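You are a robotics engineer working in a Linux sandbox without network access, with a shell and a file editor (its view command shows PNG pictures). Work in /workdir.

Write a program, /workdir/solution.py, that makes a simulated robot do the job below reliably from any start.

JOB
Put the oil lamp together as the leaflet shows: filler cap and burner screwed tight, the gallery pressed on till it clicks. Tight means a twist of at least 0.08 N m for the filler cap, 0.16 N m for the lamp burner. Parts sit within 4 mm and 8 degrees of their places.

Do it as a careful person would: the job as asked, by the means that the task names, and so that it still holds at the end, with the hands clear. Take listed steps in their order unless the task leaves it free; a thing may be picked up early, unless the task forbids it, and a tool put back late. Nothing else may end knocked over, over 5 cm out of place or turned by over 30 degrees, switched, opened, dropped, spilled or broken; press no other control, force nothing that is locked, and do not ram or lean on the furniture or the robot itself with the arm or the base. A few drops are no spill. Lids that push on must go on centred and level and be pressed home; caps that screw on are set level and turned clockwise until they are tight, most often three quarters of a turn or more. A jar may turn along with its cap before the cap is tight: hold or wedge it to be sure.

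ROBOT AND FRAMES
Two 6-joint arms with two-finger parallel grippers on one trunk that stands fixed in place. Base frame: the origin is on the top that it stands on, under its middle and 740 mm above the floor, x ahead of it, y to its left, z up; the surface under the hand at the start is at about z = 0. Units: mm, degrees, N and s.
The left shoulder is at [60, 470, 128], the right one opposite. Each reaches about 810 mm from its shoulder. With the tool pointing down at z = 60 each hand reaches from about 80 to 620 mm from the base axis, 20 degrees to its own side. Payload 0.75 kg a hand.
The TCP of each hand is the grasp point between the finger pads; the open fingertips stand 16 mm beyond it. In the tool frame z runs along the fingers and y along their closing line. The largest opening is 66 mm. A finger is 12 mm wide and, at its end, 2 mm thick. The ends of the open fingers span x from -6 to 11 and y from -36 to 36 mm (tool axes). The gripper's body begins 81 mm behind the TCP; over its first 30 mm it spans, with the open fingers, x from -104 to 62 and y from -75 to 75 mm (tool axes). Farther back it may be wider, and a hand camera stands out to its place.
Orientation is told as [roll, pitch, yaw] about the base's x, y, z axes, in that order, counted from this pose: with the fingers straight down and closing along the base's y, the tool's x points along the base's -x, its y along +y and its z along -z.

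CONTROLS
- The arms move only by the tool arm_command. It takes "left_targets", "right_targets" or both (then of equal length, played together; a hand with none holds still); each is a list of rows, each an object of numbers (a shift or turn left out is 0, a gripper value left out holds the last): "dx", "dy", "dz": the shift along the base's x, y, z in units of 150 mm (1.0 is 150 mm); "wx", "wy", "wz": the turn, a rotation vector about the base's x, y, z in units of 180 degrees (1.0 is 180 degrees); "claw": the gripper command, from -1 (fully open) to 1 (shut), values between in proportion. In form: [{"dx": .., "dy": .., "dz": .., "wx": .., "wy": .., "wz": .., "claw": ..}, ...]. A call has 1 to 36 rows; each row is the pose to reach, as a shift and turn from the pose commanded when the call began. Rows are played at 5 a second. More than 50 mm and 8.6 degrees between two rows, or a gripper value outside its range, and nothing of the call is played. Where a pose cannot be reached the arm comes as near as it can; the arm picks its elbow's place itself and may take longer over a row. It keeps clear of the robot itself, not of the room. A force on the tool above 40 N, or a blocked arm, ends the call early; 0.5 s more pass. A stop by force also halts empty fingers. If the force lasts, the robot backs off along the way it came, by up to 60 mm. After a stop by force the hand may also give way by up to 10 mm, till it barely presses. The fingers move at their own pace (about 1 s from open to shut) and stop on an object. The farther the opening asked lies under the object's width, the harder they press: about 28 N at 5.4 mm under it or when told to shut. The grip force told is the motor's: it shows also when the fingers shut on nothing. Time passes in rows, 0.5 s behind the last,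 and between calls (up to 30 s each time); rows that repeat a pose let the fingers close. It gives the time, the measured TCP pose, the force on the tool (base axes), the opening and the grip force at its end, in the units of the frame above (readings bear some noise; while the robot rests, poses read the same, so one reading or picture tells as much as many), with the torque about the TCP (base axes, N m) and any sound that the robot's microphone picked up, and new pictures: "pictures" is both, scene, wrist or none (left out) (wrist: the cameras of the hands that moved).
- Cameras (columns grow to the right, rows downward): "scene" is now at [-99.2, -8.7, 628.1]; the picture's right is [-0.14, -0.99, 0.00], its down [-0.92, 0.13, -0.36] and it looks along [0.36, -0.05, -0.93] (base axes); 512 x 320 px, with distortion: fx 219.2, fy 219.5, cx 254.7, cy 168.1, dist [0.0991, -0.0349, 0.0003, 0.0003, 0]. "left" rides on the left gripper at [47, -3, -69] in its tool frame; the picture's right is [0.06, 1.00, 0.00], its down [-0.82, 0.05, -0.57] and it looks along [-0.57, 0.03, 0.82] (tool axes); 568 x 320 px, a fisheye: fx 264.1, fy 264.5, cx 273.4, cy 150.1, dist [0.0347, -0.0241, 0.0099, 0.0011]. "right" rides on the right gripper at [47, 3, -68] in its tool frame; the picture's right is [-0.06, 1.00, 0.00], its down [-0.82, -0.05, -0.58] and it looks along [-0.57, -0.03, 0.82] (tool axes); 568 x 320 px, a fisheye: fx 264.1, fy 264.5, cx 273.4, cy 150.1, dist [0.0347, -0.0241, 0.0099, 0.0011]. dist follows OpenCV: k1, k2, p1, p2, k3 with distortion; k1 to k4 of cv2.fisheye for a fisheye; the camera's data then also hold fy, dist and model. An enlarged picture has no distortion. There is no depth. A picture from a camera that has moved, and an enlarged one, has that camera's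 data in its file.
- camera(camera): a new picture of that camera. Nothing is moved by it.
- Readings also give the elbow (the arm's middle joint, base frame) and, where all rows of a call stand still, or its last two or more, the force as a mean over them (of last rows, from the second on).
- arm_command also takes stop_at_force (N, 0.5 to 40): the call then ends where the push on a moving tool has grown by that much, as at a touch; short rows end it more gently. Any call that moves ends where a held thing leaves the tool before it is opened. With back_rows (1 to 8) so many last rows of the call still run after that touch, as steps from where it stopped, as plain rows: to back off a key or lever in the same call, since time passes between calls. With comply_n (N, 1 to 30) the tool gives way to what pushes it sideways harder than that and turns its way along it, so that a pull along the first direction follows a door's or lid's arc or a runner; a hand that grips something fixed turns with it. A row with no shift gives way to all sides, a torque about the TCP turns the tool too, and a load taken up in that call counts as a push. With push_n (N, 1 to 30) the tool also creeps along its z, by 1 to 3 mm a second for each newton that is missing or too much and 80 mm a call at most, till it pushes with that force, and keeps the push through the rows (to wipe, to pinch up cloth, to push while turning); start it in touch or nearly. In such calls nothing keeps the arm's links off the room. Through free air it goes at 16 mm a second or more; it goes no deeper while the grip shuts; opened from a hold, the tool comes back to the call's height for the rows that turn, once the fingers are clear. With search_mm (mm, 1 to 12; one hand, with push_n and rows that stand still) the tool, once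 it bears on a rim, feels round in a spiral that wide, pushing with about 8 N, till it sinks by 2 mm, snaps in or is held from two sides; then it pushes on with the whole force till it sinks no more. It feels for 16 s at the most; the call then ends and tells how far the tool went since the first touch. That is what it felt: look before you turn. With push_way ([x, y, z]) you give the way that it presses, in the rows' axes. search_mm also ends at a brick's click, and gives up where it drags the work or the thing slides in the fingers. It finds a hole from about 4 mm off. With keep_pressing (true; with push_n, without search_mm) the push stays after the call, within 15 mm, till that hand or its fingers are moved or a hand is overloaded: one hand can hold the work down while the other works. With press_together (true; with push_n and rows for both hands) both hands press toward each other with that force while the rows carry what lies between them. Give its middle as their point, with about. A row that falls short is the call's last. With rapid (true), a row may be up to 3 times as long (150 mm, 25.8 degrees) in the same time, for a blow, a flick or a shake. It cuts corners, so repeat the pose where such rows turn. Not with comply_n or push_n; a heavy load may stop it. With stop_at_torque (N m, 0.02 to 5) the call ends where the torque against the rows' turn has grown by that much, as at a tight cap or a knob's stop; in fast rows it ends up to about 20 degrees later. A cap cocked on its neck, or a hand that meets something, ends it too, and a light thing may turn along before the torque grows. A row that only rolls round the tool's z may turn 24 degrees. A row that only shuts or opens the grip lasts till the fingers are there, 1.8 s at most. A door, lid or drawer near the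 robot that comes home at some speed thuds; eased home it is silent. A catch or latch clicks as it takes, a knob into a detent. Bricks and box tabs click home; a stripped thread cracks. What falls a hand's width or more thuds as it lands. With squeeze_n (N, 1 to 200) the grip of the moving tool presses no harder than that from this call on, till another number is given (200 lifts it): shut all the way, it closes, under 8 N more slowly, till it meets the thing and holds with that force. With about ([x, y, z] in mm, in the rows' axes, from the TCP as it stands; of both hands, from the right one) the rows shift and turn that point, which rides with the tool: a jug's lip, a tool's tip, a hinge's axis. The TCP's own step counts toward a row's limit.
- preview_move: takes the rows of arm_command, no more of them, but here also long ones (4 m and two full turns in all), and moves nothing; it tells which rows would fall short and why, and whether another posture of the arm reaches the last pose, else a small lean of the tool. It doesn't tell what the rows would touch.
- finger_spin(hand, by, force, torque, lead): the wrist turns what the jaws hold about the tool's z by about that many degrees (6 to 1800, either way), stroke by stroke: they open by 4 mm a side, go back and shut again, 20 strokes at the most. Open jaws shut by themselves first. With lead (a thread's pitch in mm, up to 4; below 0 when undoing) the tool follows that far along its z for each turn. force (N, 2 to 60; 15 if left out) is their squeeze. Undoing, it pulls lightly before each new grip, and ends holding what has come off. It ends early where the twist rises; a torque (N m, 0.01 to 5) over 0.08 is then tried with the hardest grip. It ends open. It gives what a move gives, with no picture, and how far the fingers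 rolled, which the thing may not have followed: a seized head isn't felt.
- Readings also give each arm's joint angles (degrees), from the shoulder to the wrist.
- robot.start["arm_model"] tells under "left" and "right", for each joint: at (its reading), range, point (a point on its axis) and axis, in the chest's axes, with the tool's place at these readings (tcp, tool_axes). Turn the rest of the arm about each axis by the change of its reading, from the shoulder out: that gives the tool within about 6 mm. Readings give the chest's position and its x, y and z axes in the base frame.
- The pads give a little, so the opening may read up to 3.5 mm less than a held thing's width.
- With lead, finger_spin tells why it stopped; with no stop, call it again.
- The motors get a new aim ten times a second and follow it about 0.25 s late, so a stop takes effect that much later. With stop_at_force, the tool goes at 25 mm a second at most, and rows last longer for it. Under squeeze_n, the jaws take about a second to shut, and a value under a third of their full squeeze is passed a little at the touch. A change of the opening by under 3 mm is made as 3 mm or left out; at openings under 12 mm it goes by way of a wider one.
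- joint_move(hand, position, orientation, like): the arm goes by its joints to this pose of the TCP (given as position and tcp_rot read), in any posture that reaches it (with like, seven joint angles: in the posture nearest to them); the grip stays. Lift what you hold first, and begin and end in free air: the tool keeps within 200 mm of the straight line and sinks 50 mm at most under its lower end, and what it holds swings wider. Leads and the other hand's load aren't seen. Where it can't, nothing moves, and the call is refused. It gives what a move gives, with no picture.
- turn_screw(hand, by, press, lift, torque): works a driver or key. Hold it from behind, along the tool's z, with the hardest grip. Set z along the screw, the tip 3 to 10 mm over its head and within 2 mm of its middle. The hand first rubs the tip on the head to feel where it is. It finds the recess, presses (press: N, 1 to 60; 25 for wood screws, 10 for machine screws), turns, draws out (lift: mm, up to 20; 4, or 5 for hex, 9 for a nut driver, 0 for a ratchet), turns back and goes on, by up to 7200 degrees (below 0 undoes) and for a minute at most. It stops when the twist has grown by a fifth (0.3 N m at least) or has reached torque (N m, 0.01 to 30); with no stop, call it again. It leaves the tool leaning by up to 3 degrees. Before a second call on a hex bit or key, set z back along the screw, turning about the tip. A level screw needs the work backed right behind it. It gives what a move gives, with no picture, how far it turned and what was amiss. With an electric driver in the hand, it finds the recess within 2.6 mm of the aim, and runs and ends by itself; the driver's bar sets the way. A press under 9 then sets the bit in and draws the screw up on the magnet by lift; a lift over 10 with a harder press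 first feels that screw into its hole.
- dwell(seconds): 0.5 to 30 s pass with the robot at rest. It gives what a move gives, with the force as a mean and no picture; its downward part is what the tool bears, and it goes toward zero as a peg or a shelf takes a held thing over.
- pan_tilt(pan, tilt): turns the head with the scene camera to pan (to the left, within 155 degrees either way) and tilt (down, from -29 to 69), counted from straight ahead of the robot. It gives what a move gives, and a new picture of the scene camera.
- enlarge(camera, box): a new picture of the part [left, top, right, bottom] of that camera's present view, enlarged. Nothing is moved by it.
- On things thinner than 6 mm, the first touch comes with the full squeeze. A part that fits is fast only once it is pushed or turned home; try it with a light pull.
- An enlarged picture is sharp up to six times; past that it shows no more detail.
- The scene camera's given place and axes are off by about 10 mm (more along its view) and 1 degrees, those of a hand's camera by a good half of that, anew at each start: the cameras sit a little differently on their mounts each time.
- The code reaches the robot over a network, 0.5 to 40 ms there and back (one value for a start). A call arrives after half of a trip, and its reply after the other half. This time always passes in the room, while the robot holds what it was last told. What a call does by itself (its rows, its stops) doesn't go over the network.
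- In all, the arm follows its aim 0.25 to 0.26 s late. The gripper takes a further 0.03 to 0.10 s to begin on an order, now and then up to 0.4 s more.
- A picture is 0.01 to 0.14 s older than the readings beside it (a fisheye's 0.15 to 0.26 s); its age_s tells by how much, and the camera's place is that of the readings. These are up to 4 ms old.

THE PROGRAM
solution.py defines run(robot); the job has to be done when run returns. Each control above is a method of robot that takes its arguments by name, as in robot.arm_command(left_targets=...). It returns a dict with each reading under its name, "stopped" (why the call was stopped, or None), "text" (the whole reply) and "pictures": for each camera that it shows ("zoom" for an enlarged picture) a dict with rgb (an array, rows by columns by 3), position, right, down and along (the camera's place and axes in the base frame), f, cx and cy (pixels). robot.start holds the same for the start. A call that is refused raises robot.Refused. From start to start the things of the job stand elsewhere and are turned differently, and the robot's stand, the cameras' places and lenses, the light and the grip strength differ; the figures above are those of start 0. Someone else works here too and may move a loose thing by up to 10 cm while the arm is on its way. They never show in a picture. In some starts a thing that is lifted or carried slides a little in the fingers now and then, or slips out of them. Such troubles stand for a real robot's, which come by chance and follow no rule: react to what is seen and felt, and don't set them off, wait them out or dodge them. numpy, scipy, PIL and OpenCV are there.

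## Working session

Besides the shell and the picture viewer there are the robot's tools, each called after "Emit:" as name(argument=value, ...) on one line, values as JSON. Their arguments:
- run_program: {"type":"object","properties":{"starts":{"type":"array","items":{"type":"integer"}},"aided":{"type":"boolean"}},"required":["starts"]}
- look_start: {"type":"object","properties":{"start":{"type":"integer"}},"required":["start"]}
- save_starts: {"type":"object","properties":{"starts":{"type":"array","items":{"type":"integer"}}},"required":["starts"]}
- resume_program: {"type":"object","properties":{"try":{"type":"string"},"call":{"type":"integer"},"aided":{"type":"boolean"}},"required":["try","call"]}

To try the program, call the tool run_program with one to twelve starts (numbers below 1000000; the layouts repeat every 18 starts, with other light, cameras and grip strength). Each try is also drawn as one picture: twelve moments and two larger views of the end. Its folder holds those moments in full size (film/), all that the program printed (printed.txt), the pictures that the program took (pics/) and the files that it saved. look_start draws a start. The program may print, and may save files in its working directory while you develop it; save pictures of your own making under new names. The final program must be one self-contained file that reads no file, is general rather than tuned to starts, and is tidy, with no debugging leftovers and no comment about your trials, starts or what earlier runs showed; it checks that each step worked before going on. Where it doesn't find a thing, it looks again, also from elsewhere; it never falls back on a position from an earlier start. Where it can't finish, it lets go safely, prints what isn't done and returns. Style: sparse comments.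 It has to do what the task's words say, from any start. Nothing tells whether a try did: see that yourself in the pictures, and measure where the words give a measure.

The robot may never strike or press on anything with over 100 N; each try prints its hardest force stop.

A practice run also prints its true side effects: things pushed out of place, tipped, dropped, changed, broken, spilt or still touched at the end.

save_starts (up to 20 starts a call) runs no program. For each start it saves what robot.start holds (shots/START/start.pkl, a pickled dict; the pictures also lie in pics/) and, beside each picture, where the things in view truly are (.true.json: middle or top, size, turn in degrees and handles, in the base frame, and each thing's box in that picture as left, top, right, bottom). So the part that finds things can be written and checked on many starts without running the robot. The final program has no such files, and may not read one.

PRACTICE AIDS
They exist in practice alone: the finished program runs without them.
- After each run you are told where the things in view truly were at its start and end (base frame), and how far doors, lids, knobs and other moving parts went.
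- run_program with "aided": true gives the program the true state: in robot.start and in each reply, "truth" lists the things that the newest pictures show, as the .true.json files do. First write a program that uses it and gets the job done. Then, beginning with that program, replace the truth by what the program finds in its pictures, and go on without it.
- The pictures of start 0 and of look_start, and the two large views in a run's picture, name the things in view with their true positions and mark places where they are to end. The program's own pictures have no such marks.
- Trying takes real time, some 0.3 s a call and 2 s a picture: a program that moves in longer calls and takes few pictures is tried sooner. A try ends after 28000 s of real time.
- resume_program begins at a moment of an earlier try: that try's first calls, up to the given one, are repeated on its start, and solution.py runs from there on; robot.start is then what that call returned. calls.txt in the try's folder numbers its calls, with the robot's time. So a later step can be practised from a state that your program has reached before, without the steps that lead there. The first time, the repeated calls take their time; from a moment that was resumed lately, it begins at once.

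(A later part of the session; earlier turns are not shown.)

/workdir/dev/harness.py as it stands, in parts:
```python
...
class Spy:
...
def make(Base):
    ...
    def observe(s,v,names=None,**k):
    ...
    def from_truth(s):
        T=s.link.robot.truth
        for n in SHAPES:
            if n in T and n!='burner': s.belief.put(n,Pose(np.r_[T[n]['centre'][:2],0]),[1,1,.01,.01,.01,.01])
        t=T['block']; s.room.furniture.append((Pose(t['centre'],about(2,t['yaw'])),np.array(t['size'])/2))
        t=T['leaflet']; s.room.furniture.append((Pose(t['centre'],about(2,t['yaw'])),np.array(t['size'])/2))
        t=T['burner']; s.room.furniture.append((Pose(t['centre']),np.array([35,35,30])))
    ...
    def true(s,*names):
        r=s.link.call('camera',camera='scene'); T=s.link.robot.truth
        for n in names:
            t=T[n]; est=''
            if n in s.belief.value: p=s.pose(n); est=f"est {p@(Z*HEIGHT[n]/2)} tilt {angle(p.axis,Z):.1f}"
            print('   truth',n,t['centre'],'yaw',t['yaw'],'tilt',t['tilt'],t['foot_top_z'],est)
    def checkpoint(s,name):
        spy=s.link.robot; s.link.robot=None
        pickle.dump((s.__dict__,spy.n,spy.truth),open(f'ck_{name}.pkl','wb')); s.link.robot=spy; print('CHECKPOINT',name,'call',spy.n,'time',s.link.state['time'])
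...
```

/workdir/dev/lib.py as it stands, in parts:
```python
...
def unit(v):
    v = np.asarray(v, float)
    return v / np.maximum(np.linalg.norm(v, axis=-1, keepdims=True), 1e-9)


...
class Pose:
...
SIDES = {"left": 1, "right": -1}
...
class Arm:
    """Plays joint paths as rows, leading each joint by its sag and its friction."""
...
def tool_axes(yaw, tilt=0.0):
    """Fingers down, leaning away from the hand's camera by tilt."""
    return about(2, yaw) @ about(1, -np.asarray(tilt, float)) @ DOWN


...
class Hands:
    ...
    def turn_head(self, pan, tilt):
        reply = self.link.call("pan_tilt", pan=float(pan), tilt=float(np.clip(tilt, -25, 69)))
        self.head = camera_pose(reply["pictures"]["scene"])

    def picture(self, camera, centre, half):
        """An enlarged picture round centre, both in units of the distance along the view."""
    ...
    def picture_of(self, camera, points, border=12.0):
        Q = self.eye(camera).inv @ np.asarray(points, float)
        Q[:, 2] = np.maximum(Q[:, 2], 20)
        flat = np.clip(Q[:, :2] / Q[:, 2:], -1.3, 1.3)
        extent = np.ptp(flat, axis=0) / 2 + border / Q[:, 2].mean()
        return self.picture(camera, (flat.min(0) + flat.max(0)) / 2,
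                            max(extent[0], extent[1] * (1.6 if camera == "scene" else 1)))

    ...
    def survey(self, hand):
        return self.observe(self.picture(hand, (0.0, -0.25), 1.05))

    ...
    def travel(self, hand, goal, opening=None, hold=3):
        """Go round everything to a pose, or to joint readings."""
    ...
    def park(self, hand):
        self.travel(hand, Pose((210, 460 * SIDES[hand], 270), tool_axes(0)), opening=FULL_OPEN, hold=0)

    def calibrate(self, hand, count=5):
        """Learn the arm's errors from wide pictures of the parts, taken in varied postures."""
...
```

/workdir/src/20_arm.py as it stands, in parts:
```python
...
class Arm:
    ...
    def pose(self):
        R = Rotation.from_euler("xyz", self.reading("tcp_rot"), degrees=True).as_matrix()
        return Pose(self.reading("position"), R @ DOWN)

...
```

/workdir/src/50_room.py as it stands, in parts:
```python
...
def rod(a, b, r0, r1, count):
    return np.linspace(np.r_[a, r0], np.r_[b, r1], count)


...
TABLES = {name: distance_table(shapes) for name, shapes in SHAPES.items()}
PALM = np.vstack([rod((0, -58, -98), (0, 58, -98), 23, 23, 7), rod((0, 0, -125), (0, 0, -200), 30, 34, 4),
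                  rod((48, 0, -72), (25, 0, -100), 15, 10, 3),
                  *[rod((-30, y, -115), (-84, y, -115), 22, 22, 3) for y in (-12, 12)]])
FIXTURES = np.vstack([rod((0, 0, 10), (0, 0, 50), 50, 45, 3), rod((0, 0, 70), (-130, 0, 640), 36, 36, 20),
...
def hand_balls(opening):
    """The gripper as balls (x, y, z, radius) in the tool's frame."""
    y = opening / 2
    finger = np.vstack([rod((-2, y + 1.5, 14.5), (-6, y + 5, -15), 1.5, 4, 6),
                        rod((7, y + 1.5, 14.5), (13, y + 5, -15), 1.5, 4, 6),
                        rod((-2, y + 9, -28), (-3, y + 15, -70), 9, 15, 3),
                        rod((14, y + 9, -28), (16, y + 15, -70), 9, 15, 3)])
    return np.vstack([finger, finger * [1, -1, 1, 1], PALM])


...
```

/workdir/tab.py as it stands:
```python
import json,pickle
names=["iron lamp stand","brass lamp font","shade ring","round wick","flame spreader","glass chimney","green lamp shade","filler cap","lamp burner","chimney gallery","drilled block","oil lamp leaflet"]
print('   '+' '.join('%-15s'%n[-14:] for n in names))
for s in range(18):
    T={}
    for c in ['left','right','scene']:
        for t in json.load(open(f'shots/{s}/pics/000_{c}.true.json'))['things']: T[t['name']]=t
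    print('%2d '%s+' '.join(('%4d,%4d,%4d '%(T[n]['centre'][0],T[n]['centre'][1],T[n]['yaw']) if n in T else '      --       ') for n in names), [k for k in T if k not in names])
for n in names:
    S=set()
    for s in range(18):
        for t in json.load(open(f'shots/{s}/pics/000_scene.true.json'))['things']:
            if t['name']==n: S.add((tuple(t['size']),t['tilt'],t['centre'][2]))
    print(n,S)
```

```bash
cd /workdir && cat src/60_hands.py dev/harness.py solution.py build.py dev/mont.py
```

```text
# ---------------------------------------------------------------- looking and moving

class Trouble(Exception):
    """A step did not go as it should."""


class Dropped(Trouble):
    """The part is no longer between the fingers."""


def tool_axes(yaw, tilt=0.0):
    """Fingers down, leaning away from the hand's camera by tilt."""
    return about(2, yaw) @ about(1, -np.asarray(tilt, float)) @ DOWN


def raw_pixels(lens, points):
    """Pixels in a camera's own picture of points in its frame."""
    r = np.maximum(np.hypot(points[..., 0], points[..., 1]), 1e-9)
    k = lens["dist"]
    if lens["model"] == "fisheye":
        t = np.arctan2(r, points[..., 2])
        bent = t * (1 + k[0] * t ** 2 + k[1] * t ** 4 + k[2] * t ** 6 + k[3] * t ** 8)
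    else:
        t = np.minimum(r / np.maximum(points[..., 2], 1e-3), 1.7)
        bent = t * (1 + k[0] * t ** 2 + k[1] * t ** 4)
    return points[..., :2] * (bent / r)[..., None] * [lens["f"], lens["fy"]] + [lens["cx"], lens["cy"]]


class Hands:
    def __init__(self, robot):
        self.link = Link(robot)
        self.lens = dict(robot.start["pictures"])
        self.head = camera_pose(self.lens["scene"])
        self.arms = {name: Arm(self.link, name) for name in SIDES}
        self.belief = Belief(self.link, self.arms)
        self.room = Room(self.belief)

    def pose(self, name):
        for hand, arm in self.arms.items():
            self.belief.follow(hand, arm.q)
        return self.belief.pose(name)

    def eye(self, camera):
        self.pose("left")
        return self.belief.eye(camera, self.head)

    def turn_head(self, pan, tilt):
        reply = self.link.call("pan_tilt", pan=float(pan), tilt=float(np.clip(tilt, -25, 69)))
        self.head = camera_pose(reply["pictures"]["scene"])

    def picture(self, camera, centre, half):
        """An enlarged picture round centre, both in units of the distance along the view."""
        lens = self.lens[camera]
        size = np.array(lens["rgb"].shape[1::-1])
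        half = max(half, (42 if camera == "scene" else 46) / lens["f"])
        left, mid, right = raw_pixels(lens, np.array([[centre[0] + s * half, centre[1], 1.0] for s in (-1, 0, 1)]))
        tall = 0.3 * (right[0] - left[0]) if camera == "scene" else 5
        low = np.clip([left[0], mid[1] - tall], 0, size - 10)
        high = np.clip([right[0], mid[1] + tall], low + 10, size)
        reply = self.link.call("enlarge", camera=camera, box=[float(x) for x in (*low, *high)])
        return View(camera, reply["pictures"]["zoom"])

    def picture_of(self, camera, points, border=12.0):
        Q = self.eye(camera).inv @ np.asarray(points, float)
        Q[:, 2] = np.maximum(Q[:, 2], 20)
        flat = np.clip(Q[:, :2] / Q[:, 2:], -1.3, 1.3)
        extent = np.ptp(flat, axis=0) / 2 + border / Q[:, 2].mean()
        return self.picture(camera, (flat.min(0) + flat.max(0)) / 2,
                            max(extent[0], extent[1] * (1.6 if camera == "scene" else 1)))

    def look(self, camera, *names, border=12.0):
        """Enlarge these parts, update from all that shows, and return the shares of edges found."""
        points = np.vstack([self.pose(name) @ part_balls(name)[:, :3] for name in names])
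        return self.observe(self.picture_of(camera, points, border))

    def survey(self, hand):
        return self.observe(self.picture(hand, (0.0, -0.25), 1.05))

    def observe(self, view, names=None):
        return self.belief.observe(view, self.belief.parts if names is None else names)

    def carried(self, hand):
        B = self.belief
        return [(name, B.value[name]) for name in B.parts if B.parent[name] == hand]

    def joints(self, hand, pose):
        return self.belief.joints(hand, pose.p, pose.R)

    def play(self, hand, path, **options):
        stopped = self.arms[hand].play(path, **options)
        if stopped:
            print(f"The {hand} arm stopped: {stopped}")
            raise Trouble(stopped)

    def travel(self, hand, goal, opening=None, hold=3):
        """Go round everything to a pose, or to joint readings."""
        arm = self.arms[hand]
        q = self.joints(hand, goal) if isinstance(goal, Pose) else goal
        carried = self.carried(hand)
        path = None if slack(q) <= 0 else self.room.route(hand, arm.q, q, max(arm.opening, opening or 0), carried)
        if path is None:
            raise Trouble(f"no clear way for the {hand} arm")
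        self.play(hand, arm.paced(path, 26 if carried else 42), hold=hold, opening=opening)

    def straight(self, hand, goal):
        start = self.pose(hand)
        d = start.offset_to(goal)
        poses = [start.nudged(d * t) for t in np.linspace(0, 1, 13)[1:]]
        path = self.belief.joints(hand, np.array([p.p for p in poses]), np.array([p.R for p in poses]))
        if slack(path).min() < -1:
            raise Trouble(f"out of the {hand} arm's reach")
        return path

    def glide(self, hand, goal, speed=10.0, **options):
        self.play(hand, self.arms[hand].paced(self.straight(hand, goal), speed), **options)

    def park(self, hand):
        self.travel(hand, Pose((210, 460 * SIDES[hand], 270), tool_axes(0)), opening=FULL_OPEN, hold=0)

    def calibrate(self, hand, count=5):
        """Learn the arm's errors from wide pictures of the parts, taken in varied postures."""
        B, arm = self.belief, self.arms[hand]
        self.observe(self.picture(hand, (0.0, 0.0), 0.8), [hand])
        rng = np.random.default_rng(1)
        places = np.array([B.pose(name).p for name in B.parts])
        worth = np.array([RADIUS[name] ** 0.5 for name in B.parts])
        n = 1500
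        p = np.c_[rng.uniform(60, 480, n), arm.side * rng.uniform(-40, 400, n), rng.uniform(130, 260, n)]
        R = tool_axes(rng.uniform(-180, 180, n), rng.choice([0, 0, -25, 25], n))
        q = B.joints(hand, p, R)
        eye = B.value[hand + " eye"]
        Q = (places - (p + R @ eye.p)[:, None]) @ (R @ eye.R)
        u, v = Q[..., 0] / Q[..., 2], Q[..., 1] / Q[..., 2]
        seen = (Q[..., 2] > 0) & (np.abs(u) < 0.85) & (v > -1.1) & ((v < -0.3) | ((np.abs(u) < 0.25) & (v < 0.5)))
        merit = np.log(1e-3 + (seen * worth / np.linalg.norm(Q, axis=2).clip(250)).sum(1))
        usable = (slack(q) > 8) & (seen.sum(1) >= 3)
        usable[usable] = self.room.clearance(hand, q[usable], FULL_OPEN) > 45
        q, merit, done = q[usable], merit[usable], []
        while len(done) < count and len(q):
            novelty = np.min([np.linalg.norm((q - d) / [25, 25, 30, 25, 30, 70], axis=1) for d in done or [q * 0]], 0)
            i = np.argmax(merit + 0.6 * novelty.clip(0, 3) * bool(done) - np.abs(q - arm.q).max(1) / 250)
            path = self.room.route(hand, arm.q, q[i], FULL_OPEN, margin=40)
            if path is not None:
                self.play(hand, arm.paced(path), hold=3)
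                if sum(share > 0.5 for share in self.survey(hand).values()) >= 2:
                    done.append(q[i])
            q, merit = np.delete(q, i, 0), np.delete(merit, i)
import sys,os,pickle,time,copy
import lib
from lib import *
np.set_printoptions(precision=1,suppress=True,linewidth=200)
class Spy:
    def __init__(s,robot,n=0):
        s.r=robot; s.start=robot.start; s.Refused=robot.Refused; s.n=n; s.truth={}; s.note(robot.start); s.f=open('calls.log','w'); s.last=robot.start
    def note(s,r):
        for t in r.get('truth') or []: s.truth[t['name'].split()[-1]]=t
    def __getattr__(s,name):
        def call(**k):
            r=getattr(s.r,name)(**k); s.note(r)
            if 'time' in r: s.n+=1; s.last=r
            h=k.get('hand') or ('left' if 'left_targets' in k else 'right' if 'right_targets' in k else None)
            o={a:(len(b) if 'targets' in a else b) for a,b in k.items()}
            extra=[l for l in r['text'].split('\n') if not l.startswith(('left_','right_','chest','head pan','time:','pictures','truth'))] if 'time' in r else ''
            print(s.n,name,o,*([r['time'],r[h+'_position'],r[h+'_tcp_rot'],'F',r[h+'_wrist_force'],'T',r[h+'_torque'],'o',r[h+'_opening'],r[h+'_finger_force']] if h else []),extra,file=s.f,flush=True)
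            s.extra=extra
            if extra and getattr(s,'loud',True): print('   >>',s.n,name,' | '.join(extra)[:400])
            return r
        return call
def overlay(B,v,names,shares):
    im=v.rgb.copy(); eye=B.eye(v.camera,v.given)
    for n in names:
        P,T=B.outline(v,n,7)
        for p in v.pixels((eye.inv@B.pose(n))@P): cv2.circle(im,tuple(np.round(p*8).astype(int)),7,(255,0,255) if shares.get(n,0)>=.4 else (255,0,0),-1,cv2.LINE_AA,3)
    cv2.putText(im,' '.join(f'{a[:3]}{b*100:.0f}' for a,b in shares.items()),(2,14),0,.45,(255,255,0))
    return im
def make(Base):
  class Dev(Base):
    nov=0; keep=True
    def observe(s,v,names=None,**k):
        B=s.belief; os.makedirs('ov',exist_ok=True); s.nov+=1
        if s.keep:
            o=copy.copy(v); del o.layers,o.tint
            pickle.dump((o,names,dict(B.value),dict(B.parent),dict(B.slot),B.P.copy(),dict(B.posture),B.mount,{a:b for a,b in s.link.state.items() if a!='pictures'}),open(f'ov/{s.nov:03d}.pkl','wb'))
        sh=super().observe(v,names,**k)
        cv2.imwrite(f'ov/{s.nov:03d}.jpg',overlay(B,v,B.parts if names is None else names,sh)[...,::-1])
        print(f'   ov{s.nov} {v.camera} f{v.f:.0f}',' '.join(f'{a[:3]}{b*100:.0f}' for a,b in sh.items()),file=s.link.robot.f,flush=True)
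        return sh
    def from_truth(s):
        T=s.link.robot.truth
        for n in SHAPES:
            if n in T and n!='burner': s.belief.put(n,Pose(np.r_[T[n]['centre'][:2],0]),[1,1,.01,.01,.01,.01])
        t=T['block']; s.room.furniture.append((Pose(t['centre'],about(2,t['yaw'])),np.array(t['size'])/2))
        t=T['leaflet']; s.room.furniture.append((Pose(t['centre'],about(2,t['yaw'])),np.array(t['size'])/2))
        t=T['burner']; s.room.furniture.append((Pose(t['centre']),np.array([35,35,30])))
    def say(s,h,tag=''):
        a=s.arms[h]; p=s.pose(h); print(f'[{s.link.robot.n}] {tag}',p.p,'tilt %.1f'%angle(p.axis,-Z),'F',a.reading('wrist_force'),'T',a.reading('torque').round(2).tolist(),'o',a.opening,a.reading('finger_force'))
    def true(s,*names):
        r=s.link.call('camera',camera='scene'); T=s.link.robot.truth
        for n in names:
            t=T[n]; est=''
            if n in s.belief.value: p=s.pose(n); est=f"est {p@(Z*HEIGHT[n]/2)} tilt {angle(p.axis,Z):.1f}"
            print('   truth',n,t['centre'],'yaw',t['yaw'],'tilt',t['tilt'],t['foot_top_z'],est)
    def checkpoint(s,name):
        spy=s.link.robot; s.link.robot=None
        pickle.dump((s.__dict__,spy.n,spy.truth),open(f'ck_{name}.pkl','wb')); s.link.robot=spy; print('CHECKPOINT',name,'call',spy.n,'time',s.link.state['time'])
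    @classmethod
    def resume(c,robot,path):
        s=c.__new__(c); d,n,T=pickle.load(open('/workdir/runs/'+path,'rb')); s.__dict__.update(d); s.link.robot=Spy(robot,n); s.link.robot.truth={**T,**s.link.robot.truth}
        s.link.state.update({k:v for k,v in robot.start.items() if k!='pictures'}); return s
  return Dev
import sys; sys.path.insert(0,'/workdir/dev')
from harness import *
def run(robot):
    J=make(Hands)(Spy(robot)); J.from_truth(); B=J.belief
    for h in SIDES: J.park(h)
    J.turn_head(0,62)
    for c in((-.4,-.3),(.4,-.3),(-.4,.2),(.4,.2)): print(J.observe(J.picture('scene',c,.55)))
    for h in SIDES:
        J.calibrate(h); J.park(h)
    J.checkpoint('cal')
    rng=np.random.default_rng(0)
    for h in SIDES:
        st=J.pose('stand').p
        for k in range(3):
            g=Pose(st+[*rng.normal(size=2)*20,70],tool_axes(rng.uniform(-90,90)))
            J.travel(h,g.shifted(Z*40)); print('travel',J.pose(h).offset_to(g.shifted(Z*40)))
            for dz in(25,12,0):
                J.glide(h,g.shifted(Z*dz),5); print('  glide',dz,J.pose(h).offset_to(g.shifted(Z*dz)),J.arms[h].reading('wrist_force'))
            for i in range(2):
                J.glide(h,g,5); print('  trim',J.pose(h).offset_to(g))
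            J.glide(h,g.shifted(Z*40),10); print('  up',J.pose(h).offset_to(g.shifted(Z*40)))
        J.park(h)
    J.travel('left',Pose((260,250,230),tool_axes(-90,50)))
    for i,yaw in enumerate((0,90)):
        J.travel('right',Pose((260,-120,190),tool_axes(yaw)))
        t=J.pose('right'); v=J.picture_of('left',t@np.array([[0,0,16],[0,0,-230]]),30); J.pose('left')
        eye=J.eye('left'); im=cv2.resize(v.rgb,None,fx=1.5,fy=1.5); im=(255*(im/255.)**.6).astype(np.uint8)
        b=hand_balls(66); Q=(eye.inv@t)@b[:,:3]
        for u,r in zip(v.pixels(Q)*1.5,b[:,3]*v.f/Q[:,2]*1.5): cv2.circle(im,tuple(u.round().astype(int)),int(r),(255,0,255),1)
        cv2.imwrite(f'g{i}.png',im[::-1,::-1,::-1])
    J.park('right'); J.travel('left',Pose((300,250,200),tool_axes(-135,45)))
    v=J.picture_of('left',[[0,0,0],[-60,0,330]],30); eye=J.eye('left'); im=cv2.resize(v.rgb,None,fx=1.5,fy=1.5); b=FIXTURES; Q=eye.inv@b[:,:3]
    for u,r in zip(v.pixels(Q)*1.5,b[:,3]*v.f/Q[:,2]*1.5):
        if 0<r<300: cv2.circle(im,tuple(u.round().astype(int)),int(r),(255,0,255),1)
    cv2.imwrite('g2.png',im[::-1,::-1,::-1])
import glob,sys
src=''.join(open(f).read() for f in sorted(glob.glob('/workdir/src/*.py')))
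open('/workdir/dev/lib.py','w').write(src)
if len(sys.argv)>1: open('/workdir/solution.py','w').write(src)
import sys,cv2,numpy as np,glob
run=sys.argv[1]; w=int(sys.argv[2]); fs=[]
for a in sys.argv[3:]:
    if a[0].isdigit() and '.' not in a:
        lo,_,hi=a.partition('-'); fs+=[f'/workdir/runs/{run}/ov/{i:03d}.jpg' for i in range(int(lo),int(hi or lo)+1)]
    else: fs+=sorted(glob.glob(f'/workdir/runs/{run}/{a}'))
ims=[]
for f in fs:
    im=cv2.imread(f)
    if im is None: continue
    s=w/max(im.shape[:2]); im=cv2.resize(im,None,fx=s,fy=s,interpolation=cv2.INTER_AREA if s<1 else cv2.INTER_CUBIC); cv2.putText(im,f.split('/')[-1][:-4],(2,im.shape[0]-5),0,.5,(0,255,255)); ims.append(im)
n=max(1,min(len(ims),1750//w)); rows=[]
for j in range(0,len(ims),n):
    r=ims[j:j+n]; h=max(i.shape[0] for i in r); row=np.zeros((h,n*w,3),np.uint8)
    for k,i in enumerate(r): row[:i.shape[0],k*w:k*w+i.shape[1]]=i
    rows.append(row)
cv2.imwrite('/workdir/pics/a.png',np.vstack(rows))
```

```bash
cd /workdir && grep -v '>>' runs/008_start0/printed.txt | head -70; python3 dev/mont.py 008_start0 580 'g?.png'
```

```text
{'stand': 0.8491921642912043, 'cap': 1.0, 'ring': 0.918728810768723}
{'stand': 0.8622977897180283, 'cap': 0.9911998614012687, 'spreader': 0.9065965742696871, 'gallery': 0.9323688950137464, 'shade': 0.8330375656079043}
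{'stand': 0.9194433300024502, 'font': 0.9461925660142638, 'cap': 0.9899285495371248, 'ring': 0.9259648523070042}
{'stand': 0.9174159364643744, 'cap': 1.0, 'wick': 0.9101754038571489, 'spreader': 0.9061786308827307, 'gallery': 0.8447859985144387, 'chimney': 0.7937668401705591, 'shade': 0.8387913206693102}
CHECKPOINT cal call 16 time 57.2
travel [-1.8 -0.3 -1.5 -0.1  0.2  0.2]
  glide 25 [ 0.7 -0.2  0.4  0.1  0.  -0.2] [-0.1  1.7  1.5]
  glide 12 [-0.5  0.6 -1.1  0.3 -0.1  0.4] [ 0.  -0.8  3.2]
  glide 0 [-0.6 -1.  -0.3  0.2  0.1 -0.1] [ 1.4 -3.1  3.1]
  trim [-0.4  1.   0.5 -0.4  0.2 -0. ]
  trim [ 1.5  0.3  1.4 -0.1 -0.2 -0. ]
  up [-1.5 -1.3  1.1 -0.4  0.2 -0. ]
travel [ 1.1  0.2 -2.8 -0.3 -0.1 -0. ]
  glide 25 [-0.8  0.6 -0.8  0.1  0.1 -0.2] [ 0.6 -1.9  3.6]
  glide 12 [-0.5 -0.4  0.9 -0.   0.1 -0.1] [ 0.8 -3.   3.8]
  glide 0 [-0.5  0.5 -1.1  0.1  0.   0.1] [ 1.1 -1.8  4. ]
  trim [ 0.2 -0.4  1.1 -0.  -0.1  0.1]
  trim [ 0.3  0.   0.6 -0.3 -0.1  0.1]
  up [ 1.1 -0.7  3.6 -0.3 -0.2  0.2]
travel [ 0.5  0.7 -0.6  0.1 -0.  -0.3]
  glide 25 [-0.3  0.9 -2.2  0.4  0.3  0.2] [ 0.5 -2.5  3.8]
  glide 12 [ 0.2 -0.4  1.  -0.1 -0.1 -0.1] [-0.1 -1.7  3.8]
  glide 0 [-0.3 -0.7 -1.2  0.  -0.2 -0.1] [ 0.4 -1.7  3.5]
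  trim [-1.  -0.8  1.1 -0.1  0.  -0. ]
  trim [-0.2 -0.9 -0.2 -0.4  0.2 -0. ]
  up [ 0.5  0.3  2.6 -0.3 -0.   0.4]
travel [-2.7  1.3 -2.7  0.2 -0.  -0.2]
  glide 25 [-0.4 -0.5  1.2 -0.  -0.1  0.3] [ 0.9 -0.7  2.6]
  glide 12 [ 0.6 -1.4 -0.9 -0.2  0.2 -0.1] [0.9 2.2 3. ]
  glide 0 [ 1.9  0.2  1.5  0.1 -0.2 -0.1] [0.8 2.7 3.3]
  trim [-0.3  0.8 -0.2  0.4 -0.1 -0.1]
  trim [ 0.1 -0.3  1.1 -0.2  0.1 -0.1]
  up [ 0.6 -0.6 -0.3  0.1 -0.1  0. ]
travel [-1.3 -1.2 -1.4 -0.4  0.3  0.1]
  glide 25 [ 1.1  0.5  0.4  0.2  0.1 -0.1] [1.7 1.3 3.1]
  glide 12 [ 0.7 -0.2  0.5  0.2 -0.4 -0.3] [0.2 1.9 3.7]
  glide 0 [-1.6  0.2 -1.3 -0.1  0.3  0.5] [0.3 2.2 3.3]
  trim [ 0.8 -0.2  1.   0.  -0.3 -0.2]
  trim [ 0.5  1.4  1.1  0.4 -0.1 -0.2]
  up [-0.4  1.   1.4  0.4  0.3  0.3]
travel [ 1.2 -0.1 -1.6  0.   0.1 -0.4]
  glide 25 [-1.2 -0.6 -0.1 -0.3  0.1 -0. ] [1.4 2.  3.3]
  glide 12 [-0.3  0.1 -0.3 -0.3  0.1  0.3] [0.3 1.6 3.1]
  glide 0 [ 0.4 -0.   0.6  0.1 -0.2 -0.2] [-0.2  0.9  2.4]
  trim [ 0.4  0.2  1.   0.1  0.2 -0.2]
  trim [ 1.3  0.1 -1.3  0.  -0.3  0.1]
  up [-0.7  0.3  0.9  0.   0.1  0. ]
```

View /workdir/pics/a.png

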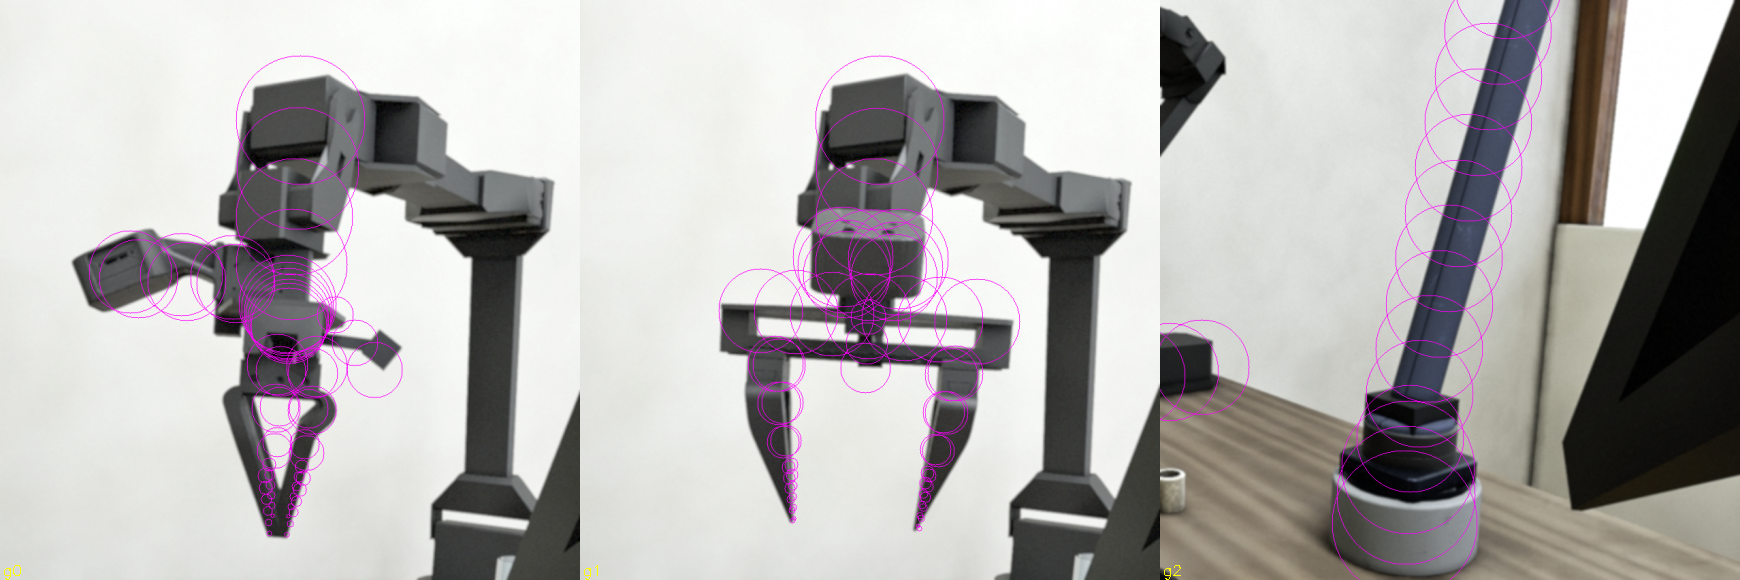

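```bash
cd /workdir && ls start0/pics shots/0 shots/0/pics runs/008_start0 runs/005_start0/ runs/005_start0/pics | head -90; cat shots/0/pics/*scene*.true.json | tr -d ' \n' | head -c 3000; echo; python3 tab.py | cut -c1-250
```

```text
runs/005_start0/:
calls.txt
film
film.png
log.pkl
pics
printed.txt
solution.py

runs/005_start0/pics:
000_left.json
000_left.png
000_right.json
000_right.png
000_scene.json
000_scene.png
055_right.json
055_right.png
056_zoom.json
056_zoom.png
057_zoom.json
057_zoom.png
061_scene.json
061_scene.png
062_zoom.json
062_zoom.png
064_zoom.json
064_zoom.png

runs/008_start0:
calls.log
calls.txt
ck_cal.pkl
film
film.png
g0.png
g1.png
g2.png
ov
pics
printed.txt
solution.py

shots/0:
pics
start.pkl

shots/0/pics:
000_left.json
000_left.png
000_left.true.json
000_right.json
000_right.png
000_right.true.json
000_scene.json
000_scene.png
000_scene.true.json

start0/pics:
000_left.json
000_left.png
000_right.json
000_right.png
000_scene.json
000_scene.png
{"time_s":0.0,"things":[{"name":"ironlampstand","centre":[244.0,-6.0,13.0],"size":[160.0,160.0,26.0],"yaw":-98.0,"tilt":0,"foot_top_z":[0.0,26.0],"box":[211,120,260,166]},{"name":"brasslampfont","centre":[114.0,200.0,30.0],"size":[132.0,132.0,60.0],"yaw":-25.0,"tilt":0,"foot_top_z":[0.0,60.0],"box":[140,165,193,213]},{"name":"shadering","centre":[308.0,244.0,6.0],"size":[126.0,126.0,12.0],"yaw":-100.0,"tilt":0,"foot_top_z":[0.0,12.0],"box":[133,116,176,153]},{"name":"roundwick","centre":[99.0,-141.0,13.0],"size":[22.0,21.0,26.0],"yaw":-26.0,"tilt":0,"foot_top_z":[0.0,26.0],"box":[281,174,290,184]},{"name":"flamespreader","centre":[379.0,-199.0,16.0],"size":[19.0,19.0,32.0],"yaw":174.0,"tilt":0,"foot_top_z":[0.0,33.0],"box":[285,94,291,103]},{"name":"glasschimney","centre":[92.0,-231.0,75.0],"size":[50.0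,48.0,150.0],"yaw":-21.0,"tilt":0,"foot_top_z":[0.0,150.0],"box":[308,151,339,185]},{"name":"greenlampshade","centre":[352.0,-330.0,44.0],"size":[117.0,117.0,88.0],"yaw":121.0,"tilt":0,"foot_top_z":[0.0,88.0],"box":[308,77,345,119]},{"name":"fillercap","centre":[367.0,-88.0,8.0],"size":[25.0,25.0,15.0],"yaw":21.0,"tilt":0,"foot_top_z":[0.0,15.0],"box":[251,104,259,112]},{"name":"lampburner","centre":[235.0,-176.0,14.0],"size":[44.0,58.0,68.0],"yaw":160.0,"tilt":109,"foot_top_z":[-28.0,56.0],"box":[277,126,299,144]},{"name":"chimneygallery","centre":[212.0,-393.0,14.0],"size":[52.0,52.0,28.0],"yaw":-97.0,"tilt":0,"foot_top_z":[0.0,28.0],"box":[348,126,368,143]},{"name":"drilledblock","centre":[383.0,80.0,10.0],"size":[40.0,40.0,20.0],"yaw":-90.0,"tilt":0,"foot_top_z":[0.0,20.0],"box":[198,102,212,116]},{"name":"oillampleaflet","centre":[554.0,183.0,133.0],"size":[420.0,193.0,265.0],"yaw":-94.0,"tilt":0,"foot_top_z":[0.0,265.0],"box":[61,-5,233,99]}]}
   ron lamp stand  rass lamp font  shade ring      round wick      flame spreader  glass chimney   een lamp shade  filler cap      lamp burner     himney gallery  drilled block   l lamp leaflet 
 0  244,  -6, -98   114, 200, -25   308, 244,-100    99,-141, -26   379,-199, 174    92,-231, -21   352,-330, 121   367, -88,  21   235,-176, 160   212,-393, -97   383,  80, -90   554, 183, -94  []
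 1  175,  60, -88   -26, 303,  95   196, 338, -83   354, -52, -55   202, -69,  84  -159, -80,  72   227,-208,  96    49,  68,-126    22,-105,-152    30,-291,-161   283, 180, -90   456, 340, -92  []
 2  166,  43, -88    68, 289,  86   238, 289, -92  -133,  53, -58    25, 124, -21   328,  20,-177   275,-266, 145   150, -97,  52   323, -67, 148    38,-137,-170   283, 180, -90   460, 273, -90  []
 3  234,  68, -10   185, 272, 152   384, 269, -98   462, -13, 112   380, 152,-176   531, -45,-143   485,-220, 176   279, -64, 146   296,-360, -66   350,-182,  56   433, 130, -90   593, 242, -90  []
 4  315,  -9,  -2   190, 286, -93   390, 345,-162   518, -97,-116   437,  70,  85   185, -99,   0   445,-316, 104   464, -74,  97   292,-366, -66    62,-187, 177   433, 130, -90   611, 270, -90  []
 5  316, -46, -89   209, 153, -19   406, 272, -10   441, -75, -97   421, 104,  43   218,-294,  44   490,-294,  20   463,  26,  37   140,-124, -91   566,-143,-123   483,  80, -90   641, 299, -89  []
 6  363,  50, -90   140, 133,-160   466, 326,-101   490,  31, 174   568,  39,  11   268,-129,-107   482,-237,-154   404, -92,  34   206, -40,  17   315,-284, 172   483, 180, -90   652, 328, -90  []
 7  368,  53, -91   156, 111,  78   394, 367, 173   251,-141,  10   308, 174, -96   486, -80,  97   412,-274, -15   316, -79,  13   176,-105, -83   528,  22,  38   483, 180, -90   662, 320, -90  []
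 8  282,  84,-104   229, 334, -58   413, 348, -94   274,-322,-137   300,-112, -65   422, -28,  95   514,-144,  80   446,  33,-125   392,-114,  56   169,-150, -39   433, 180, -90   599, 248, -89  []
 9  456,  51, -98   299, 259, -83   466, 321, -11   225,-222,-151   312, 113, 122   422,-143,   9   452,-273, 106   215,  70, 150   338, -82,  50   290,  10, 142   483, 180, -90   662, 320, -90  []
10  313,   0, -90   102, 207, 179   270, 253,  12   172,  66,  39   430, -63, 136   512, -79, 130   358,-221,  89   188,  -2,  23   131,-242,-101   139, -81,  13   433, 130, -90   583, 286, -88  []
11  374, -63, -89   301, 133, -86   460, 227, -81   462,-214,  17   188, -85,-172   579, -85,   8   402,-330,  62   233,  22,-135    73,-149, -72   233,-227, 165   483,  80, -90   656, 194, -93  []
12  339, -66, -87   252, 219,  79   428, 209, -83   170,-211,-173   127,   2, -82   388,-389, -26   603,-218, 160   349,-281,-102   508, -53,  73   211,-295, 140   483,  80, -90   659, 172, -91  []
13  363,  50, -90   150, 267,-130   365, 310,-102   261, -88, -75   496,  84,-161   433, -99, -22   190,-243, 121   328, 201,  93   582, -30,  38   406,-260, -47   483, 180, -90   662, 320, -90  []
14  326,   1, -87   206, 294,-104   409, 306, -95   221,-114,  26   589, -72,  17   476, -33,-139   375,-239, -44   164,  66, 124   123,-142, -73   103,-238, 153   433, 130, -90   610, 263, -88  []
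15  175,   4, -79   145, 247, -91   308, 262, -91   342,  54, 119   245,-170, -65   453,  28, -69   344,-288,  65   -22, -92,  74   143,-246,-142   409,-106, 102   333, 130, -90   501, 321, -91  []
16  176, -17,-167    55, 244, -60   246, 265,-103   302, -65, -76   368,-153,-103   450, -96, -28   261,-297, -54   -80,-142, -90    20,-118,-120   110,-273,  79   333,  80, -90   485, 253, -90  []
17  259, 116, -93   186, 299, 107   364, 352, -91    65, 143, 134   524,  71,-133   419, 109, -30   403,-163,  -1   142,-140,-166   230, -59,  65   181,-224,  50   383, 230, -90   545, 374, -89  []
iron lamp stand {((160.0, 160.0, 26.0), 0, 13.0)}
brass lamp font {((132.0, 132.0, 60.0), 0, 30.0)}
shade ring {((126.0, 126.0, 12.0), 0, 6.0)}
round wick {((22.0, 21.0, 26.0), 0, 13.0)}
flame spreader {((19.0, 19.0, 32.0), 0, 16.0)}
glass chimney {((50.0, 48.0, 150.0), 0, 75.0)}
green lamp shade {((117.0, 117.0, 88.0), 0, 44.0)}
filler cap {((25.0, 25.0, 15.0), 0, 8.0)}
lamp burner {((44.0, 58.0, 68.0), 0, 34.0), ((44.0, 58.0, 68.0), 109, 14.0)}
chimney gallery {((52.0, 52.0, 28.0), 0, 14.0)}
drilled block {((40.0, 40.0, 20.0), 0, 10.0)}
oil lamp leaflet {((420.0, 193.0, 265.0), 0, 133.0)}
```

View /workdir/start0/pics/000_scene.png

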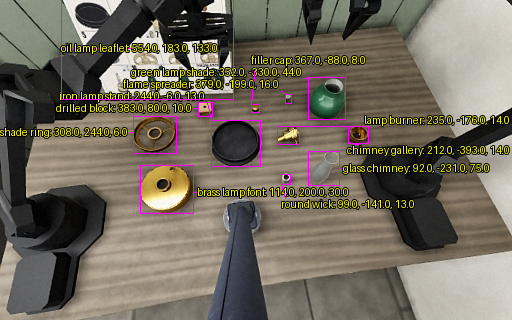

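```bash
cd /workdir && python3 - <<'E'
import re
s=open('dev/harness.py').read()
s=s.replace("if not l.startswith(('left_','right_','chest','head pan','time:','pictures','truth'))]","if not l.startswith(('left_','right_','left joints','right joints','chest','head pan','time:','pictures','truth')) and l.strip()]")
s=s.replace("def overlay(","""_play=Arm.play
def play(s,path,*a,**k):
    b,l=s.q,s.lead.copy(); r=_play(s,path,*a,**k)
    if not r and 'push_n' not in k: pickle.dump((s.name,b,l,np.array(path),s.q,s.lead.copy(),s.load),open('moves.pkl','ab'))
    return r
Arm.play=play
def overlay(""")
open('dev/harness.py','w').write(s)
s=open('src/50_room.py').read()
s=s.replace("""PALM = np.vstack([rod((0, -58, -98), (0, 58, -98), 23, 23, 7), rod((0, 0, -125), (0, 0, -200), 30, 34, 4),
                  rod((48, 0, -72), (25, 0, -100), 15, 10, 3),
                  *[rod((-30, y, -115), (-84, y, -115), 22, 22, 3) for y in (-12, 12)]])""",
"""PALM = np.vstack([rod((0, -58, -97), (0, 58, -97), 21, 21, 7), rod((0, 0, -125), (0, 0, -200), 30, 34, 4),
                  rod((51, 0, -78), (25, 0, -90), 13, 9, 3),
                  *[rod((-30, y, -115), (-92, y, -115), 22, 22, 3) for y in (-10, 10)]])""")
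s=s.replace("""    finger = np.vstack([rod((-2, y + 1.5, 14.5), (-6, y + 5, -15), 1.5, 4, 6),
                        rod((7, y + 1.5, 14.5), (13, y + 5, -15), 1.5, 4, 6),
                        rod((-2, y + 9, -28), (-3, y + 15, -70), 9, 15, 3),
                        rod((14, y + 9, -28), (16, y + 15, -70), 9, 15, 3)])""",
"""    finger = np.vstack([rod((-2, y + 1.5, 14.5), (-9, y + 5, -15), 1.5, 4, 6),
                        rod((7, y + 1.5, 14.5), (13, y + 5, -15), 1.5, 4, 6),
                        rod((-11, y + 7, -28), (-18, y + 12, -60), 7, 12, 3),
                        rod((14, y + 7, -28), (17, y + 12, -60), 7, 12, 3)])""")
open('src/50_room.py','w').write(s)
E
python3 build.py; cat runs/008_start0/calls.txt | head -30; head -30 runs/008_start0/calls.log | cut -c1-200
```

```text
1 3.4 s arm_command
2 5.7 s arm_command
3 6.8 s pan_tilt
4 6.9 s enlarge
5 7.1 s enlarge
6 7.3 s enlarge
7 7.5 s enlarge
8 7.7 s enlarge
9 11.7 s arm_command
10 11.7 s enlarge
11 15.3 s arm_command
12 15.3 s enlarge
13 18.4 s arm_command
14 18.4 s enlarge
15 23.7 s arm_command
16 23.7 s enlarge
17 26.3 s arm_command
18 26.4 s enlarge
19 30.8 s arm_command
20 33.7 s arm_command
21 33.8 s enlarge
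22 37.5 s arm_command
23 37.6 s enlarge
24 41.7 s arm_command
25 41.7 s enlarge
26 45.9 s arm_command
27 45.9 s enlarge
28 49.8 s arm_command
29 49.8 s enlarge
30 53.5 s arm_command
1 arm_command {'left_targets': 14} 3.4 [211.7, 459.4, 266.3] [0.4, 0.3, 0.1] F [4.8, -2.6, 4.3] T [-0.06, -0.23, 0.05] o 66.0 0.0 ["left joints allow a turn about the tool's z of: [180.0, -170.0]"]
2 arm_command {'right_targets': 9} 5.7 [210.6, -458.8, 269.3] [-0.2, 0.1, 0.0] F [3.6, 1.4, 4.2] T [0.09, -0.19, -0.01] o 66.0 0.1 ["right joints allow a turn about the tool's z of: [170.0, -180.0]"]
3 pan_tilt {'pan': 0.0, 'tilt': 62.0} []
3 enlarge {'camera': 'scene', 'box': [33.137161541149965, 24.323735714470004, 287.93204770125, 177.20066741053]} 
   ov1 scene f464 sta85 cap100 rin92
3 enlarge {'camera': 'scene', 'box': [221.46795229875, 24.323735714470004, 476.26283845885, 177.20066741053]} 
   ov2 scene f464 sta86 cap99 spr91 gal93 sha83
3 enlarge {'camera': 'scene', 'box': [33.46585276314997, 136.51481901957, 287.77916803125, 289.10280818043]} 
   ov3 scene f465 sta92 fon95 cap99 rin93
3 enlarge {'camera': 'scene', 'box': [221.62083196875, 136.51481901957, 475.93414723685, 289.10280818043]} 
   ov4 scene f465 sta92 cap100 wic91 spr91 gal84 chi79 sha84
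3 enlarge {'camera': 'left', 'box': [93.10098190789114, 145.1, 453.6990180921088, 155.1]} 
   ov5 left f355 lef95
4 arm_command {'left_targets': 16} 11.7 [222.4, 284.8, 192.0] [0.2, -25.3, -79.8] F [0.3, 1.2, 4.2] T [0.19, 0.2, -0.1] o 66.0 0.0 ["left joints allow a turn about the tool's z of: [120.0, -220.0]"]
4 enlarge {'camera': 'left', 'box': [58.48065575959512, 80.17368875759028, 488.3193442404048, 90.17368875759028]} 
   ov6 left f267 sta79 fon85 cap78 rin80 spr94 gal61 chi76 sha65
5 arm_command {'left_targets': 13} 15.3 [244.8, -18.4, 192.8] [0.0, -24.9, -73.2] F [-3.3, 7.7, -2.9] T [-0.15, 0.02, -0.01] o 66.0 0.0 ["left joints allow a turn about the tool's z of: [170.0, -180.0
5 enlarge {'camera': 'left', 'box': [58.48065575959512, 80.17368875759028, 488.3193442404048, 90.17368875759028]} 
   ov7 left f267 sta93 cap82 wic66 spr94 gal73 chi53 sha66
6 arm_command {'left_targets': 11} 18.4 [319.6, -10.8, 184.4] [0.3, -0.1, -96.7] F [-8.2, 13.5, -4.9] T [-0.2, -0.14, -0.01] o 66.0 0.0 ["left joints allow a turn about the tool's z of: [140.0, -210.0
6 enlarge {'camera': 'left', 'box': [58.48065575959512, 80.17368875759028, 488.3193442404048, 90.17368875759028]} 
   ov8 left f267 sta90 cap87 spr81 gal57 sha62
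7 arm_command {'left_targets': 22} 23.7 [128.5, 146.6, 159.6] [-0.5, 25.0, 139.9] F [0.6, -7.6, 2.2] T [0.24, 0.05, 0.09] o 66.0 0.1 ["left joints allow a turn about the tool's z of: [50.0, -290.0]"]
7 enlarge {'camera': 'left', 'box': [58.48065575959512, 80.17368875759028, 488.3193442404048, 90.17368875759028]} 
   ov9 left f267 sta92 fon76 rin87
8 arm_command {'left_targets': 9} 26.3 [173.3, 73.2, 214.7] [0.1, -0.1, 140.1] F [-3.4, 10.1, -5.3] T [-0.21, -0.13, 0.03] o 66.0 0.0 ["left joints allow a turn about the tool's z of: [30.0, -320.0]"]
8 enlarge {'camera': 'left', 'box': [58.48065575959512, 80.17368875759028, 488.3193442404048, 90.17368875759028]} 
   ov10 left f267 sta99 fon78 rin82 wic77
9 arm_command {'left_targets': 18} 30.8 [277.5, 334.7, 247.3] [-0.2, -0.8, -88.1] F [5.7, -3.4, 3.8] T [-0.16, -0.18, -0.03] o 66.0 0.2 ["left joints allow a turn about the tool's z of: [110.0, -230.0
10 arm_command {'left_targets': 12} 33.7 [213.0, 456.4, 268.7] [-1.2, -0.9, -2.5] F [5.0, -1.5, 4.7] T [-0.02, -0.25, -0.02] o 66.0 0.0 ["left joints allow a turn about the tool's z of: [170.0, -170.0
```

```bash
cd /workdir && python3 - <<'E'
s=open('dev/harness.py').read()
s=s.replace("if 'time' in r: s.n+=1; s.last=r","s.n+=1")
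s=s.replace("o={a:(len(b) if 'targets' in a else b) for a,b in k.items()}","o={a:(len(b) if 'targets' in a else b) for a,b in k.items() if a!='box'}")
open('dev/harness.py','w').write(s)
E
cat > solution.py <<'E'
import sys; sys.path.insert(0,'/workdir/dev')
from harness import *
def run(robot):
    J=make(Hands)(Spy(robot)); J.from_truth(); B=J.belief
    for h in SIDES: J.park(h)
    J.turn_head(0,62)
    for c in((-.4,-.3),(.4,-.3),(-.4,.2),(.4,.2)): J.observe(J.picture('scene',c,.55))
    for h in SIDES:
        J.calibrate(h); J.park(h)
    J.checkpoint('cal')
    T=J.link.robot.truth
    def shot(h,p,yaw,tilt,dist,r,tag):
        e=B.value[h+' eye']; R=tool_axes(yaw,tilt); d=R@e.R@unit([0,-.3,1]); g=Pose(p-d*dist-R@e.p,R)
        try: J.travel(h,g)
        except Trouble as ex: print(tag,ex); return
        J.survey(h); v=J.picture_of(h,[p],r); J.observe(v); print(tag,J.nov)
    for yaw in(-90,0,100): shot('left',J.pose('font').p+Z*45,yaw,0,190,70,'font')
    shot('left',J.pose('font').p+Z*45,-100,35,190,70,'font')
    for yaw in(-90,40): shot('left',J.pose('ring').p,yaw,0,190,70,'ring')
    J.park('left')
    for yaw,t in((-90,0),(0,0),(90,0),(10,30),(100,35)): shot('right',np.array(T['burner']['centre']),yaw,t,150,45,'burner')
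    for yaw,t in((90,-20),(90,20)): shot('right',J.pose('gallery').p+Z*14,yaw,t,130,32,'gallery')
    J.true('font','ring','burner','gallery')
E
```

```text
(no output)
```

Emit:
run_program(starts=[0], aided=true)

```text
start 0: the program ran to its end; ended at 114 s after 70 calls; force stops 0; side effects: none; picture: runs/009_start0/film.png
truly, at the start (base frame, mm): iron lamp stand middle [244.0, -6.0, 13.0], turned -98.0 degrees; brass lamp font middle [114.0, 200.0, 30.0], turned -25.0 degrees; shade ring middle [308.0, 244.0, 6.0], turned -100.0 degrees; round wick middle [99.0, -141.0, 13.0], turned -26.0 degrees; flame spreader middle [379.0, -199.0, 16.0], turned 174.0 degrees; glass chimney middle [92.0, -231.0, 75.0], turned -21.0 degrees; green lamp shade middle [352.0, -330.0, 44.0], turned 121.0 degrees; filler cap middle [367.0, -88.0, 8.0], turned 21.0 degrees; lamp burner middle [235.0, -176.0, 14.0], turned 160.0 degrees; chimney gallery middle [212.0, -393.0, 14.0], turned -97.0 degrees; drilled block middle [383.0, 80.0, 10.0], turned -90.0 degrees; oil lamp leaflet middle [554.0, 183.0, 133.0], turned -94.0 degrees
truly, at the end (base frame, mm): iron lamp stand middle [244.0, -6.0, 13.0], turned -98.0 degrees; brass lamp font middle [114.0, 200.0, 30.0], turned -25.0 degrees; shade ring middle [308.0, 244.0, 6.0], turned -100.0 degrees; round wick middle [99.0, -141.0, 13.0], turned -26.0 degrees; flame spreader middle [379.0, -199.0, 16.0], turned 174.0 degrees; glass chimney middle [92.0, -231.0, 75.0], turned -21.0 degrees; green lamp shade middle [352.0, -330.0, 44.0], turned 121.0 degrees; filler cap middle [367.0, -88.0, 8.0], turned 21.0 degrees; lamp burner middle [235.0, -176.0, 14.0], turned 160.0 degrees;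 chimney gallery middle [212.0, -393.0, 14.0], turned -97.0 degrees
CHECKPOINT cal call 32 time 57.1
font 18
font 20
font no clear way for the left arm
font 22
ring 24
ring 26
burner 28
burner 30
burner 32
burner 34
burner 36
gallery 38
   >> 67 arm_command right hand out of reach, approached as far as the arm can: row 10 (row 10: the arm would meet the robot's body; short by 9.0 mm and 1.0 degrees)
gallery 40
   truth font [114.0, 200.0, 30.0] yaw -25.0 tilt 0 [0.0, 60.0] est [114.  200.7  30. ] tilt 0.0
   truth ring [308.0, 244.0, 6.0] yaw -100.0 tilt 0 [0.0, 12.0] est [308.1 244.8   6.2] tilt 0.0
   truth burner [235.0, -176.0, 14.0] yaw 160.0 tilt 109 [-28.0, 56.0] 
   truth gallery [212.0, -393.0, 14.0] yaw -97.0 tilt 0 [0.0, 28.0] est [ 211.6 -393.1   14. ] tilt 0.0
```

```bash
cd /workdir && python3 dev/mont.py 009_start0 430 18 20 22 24 26 28 30 32 34 36 38 40
```

```text
(no output)
```

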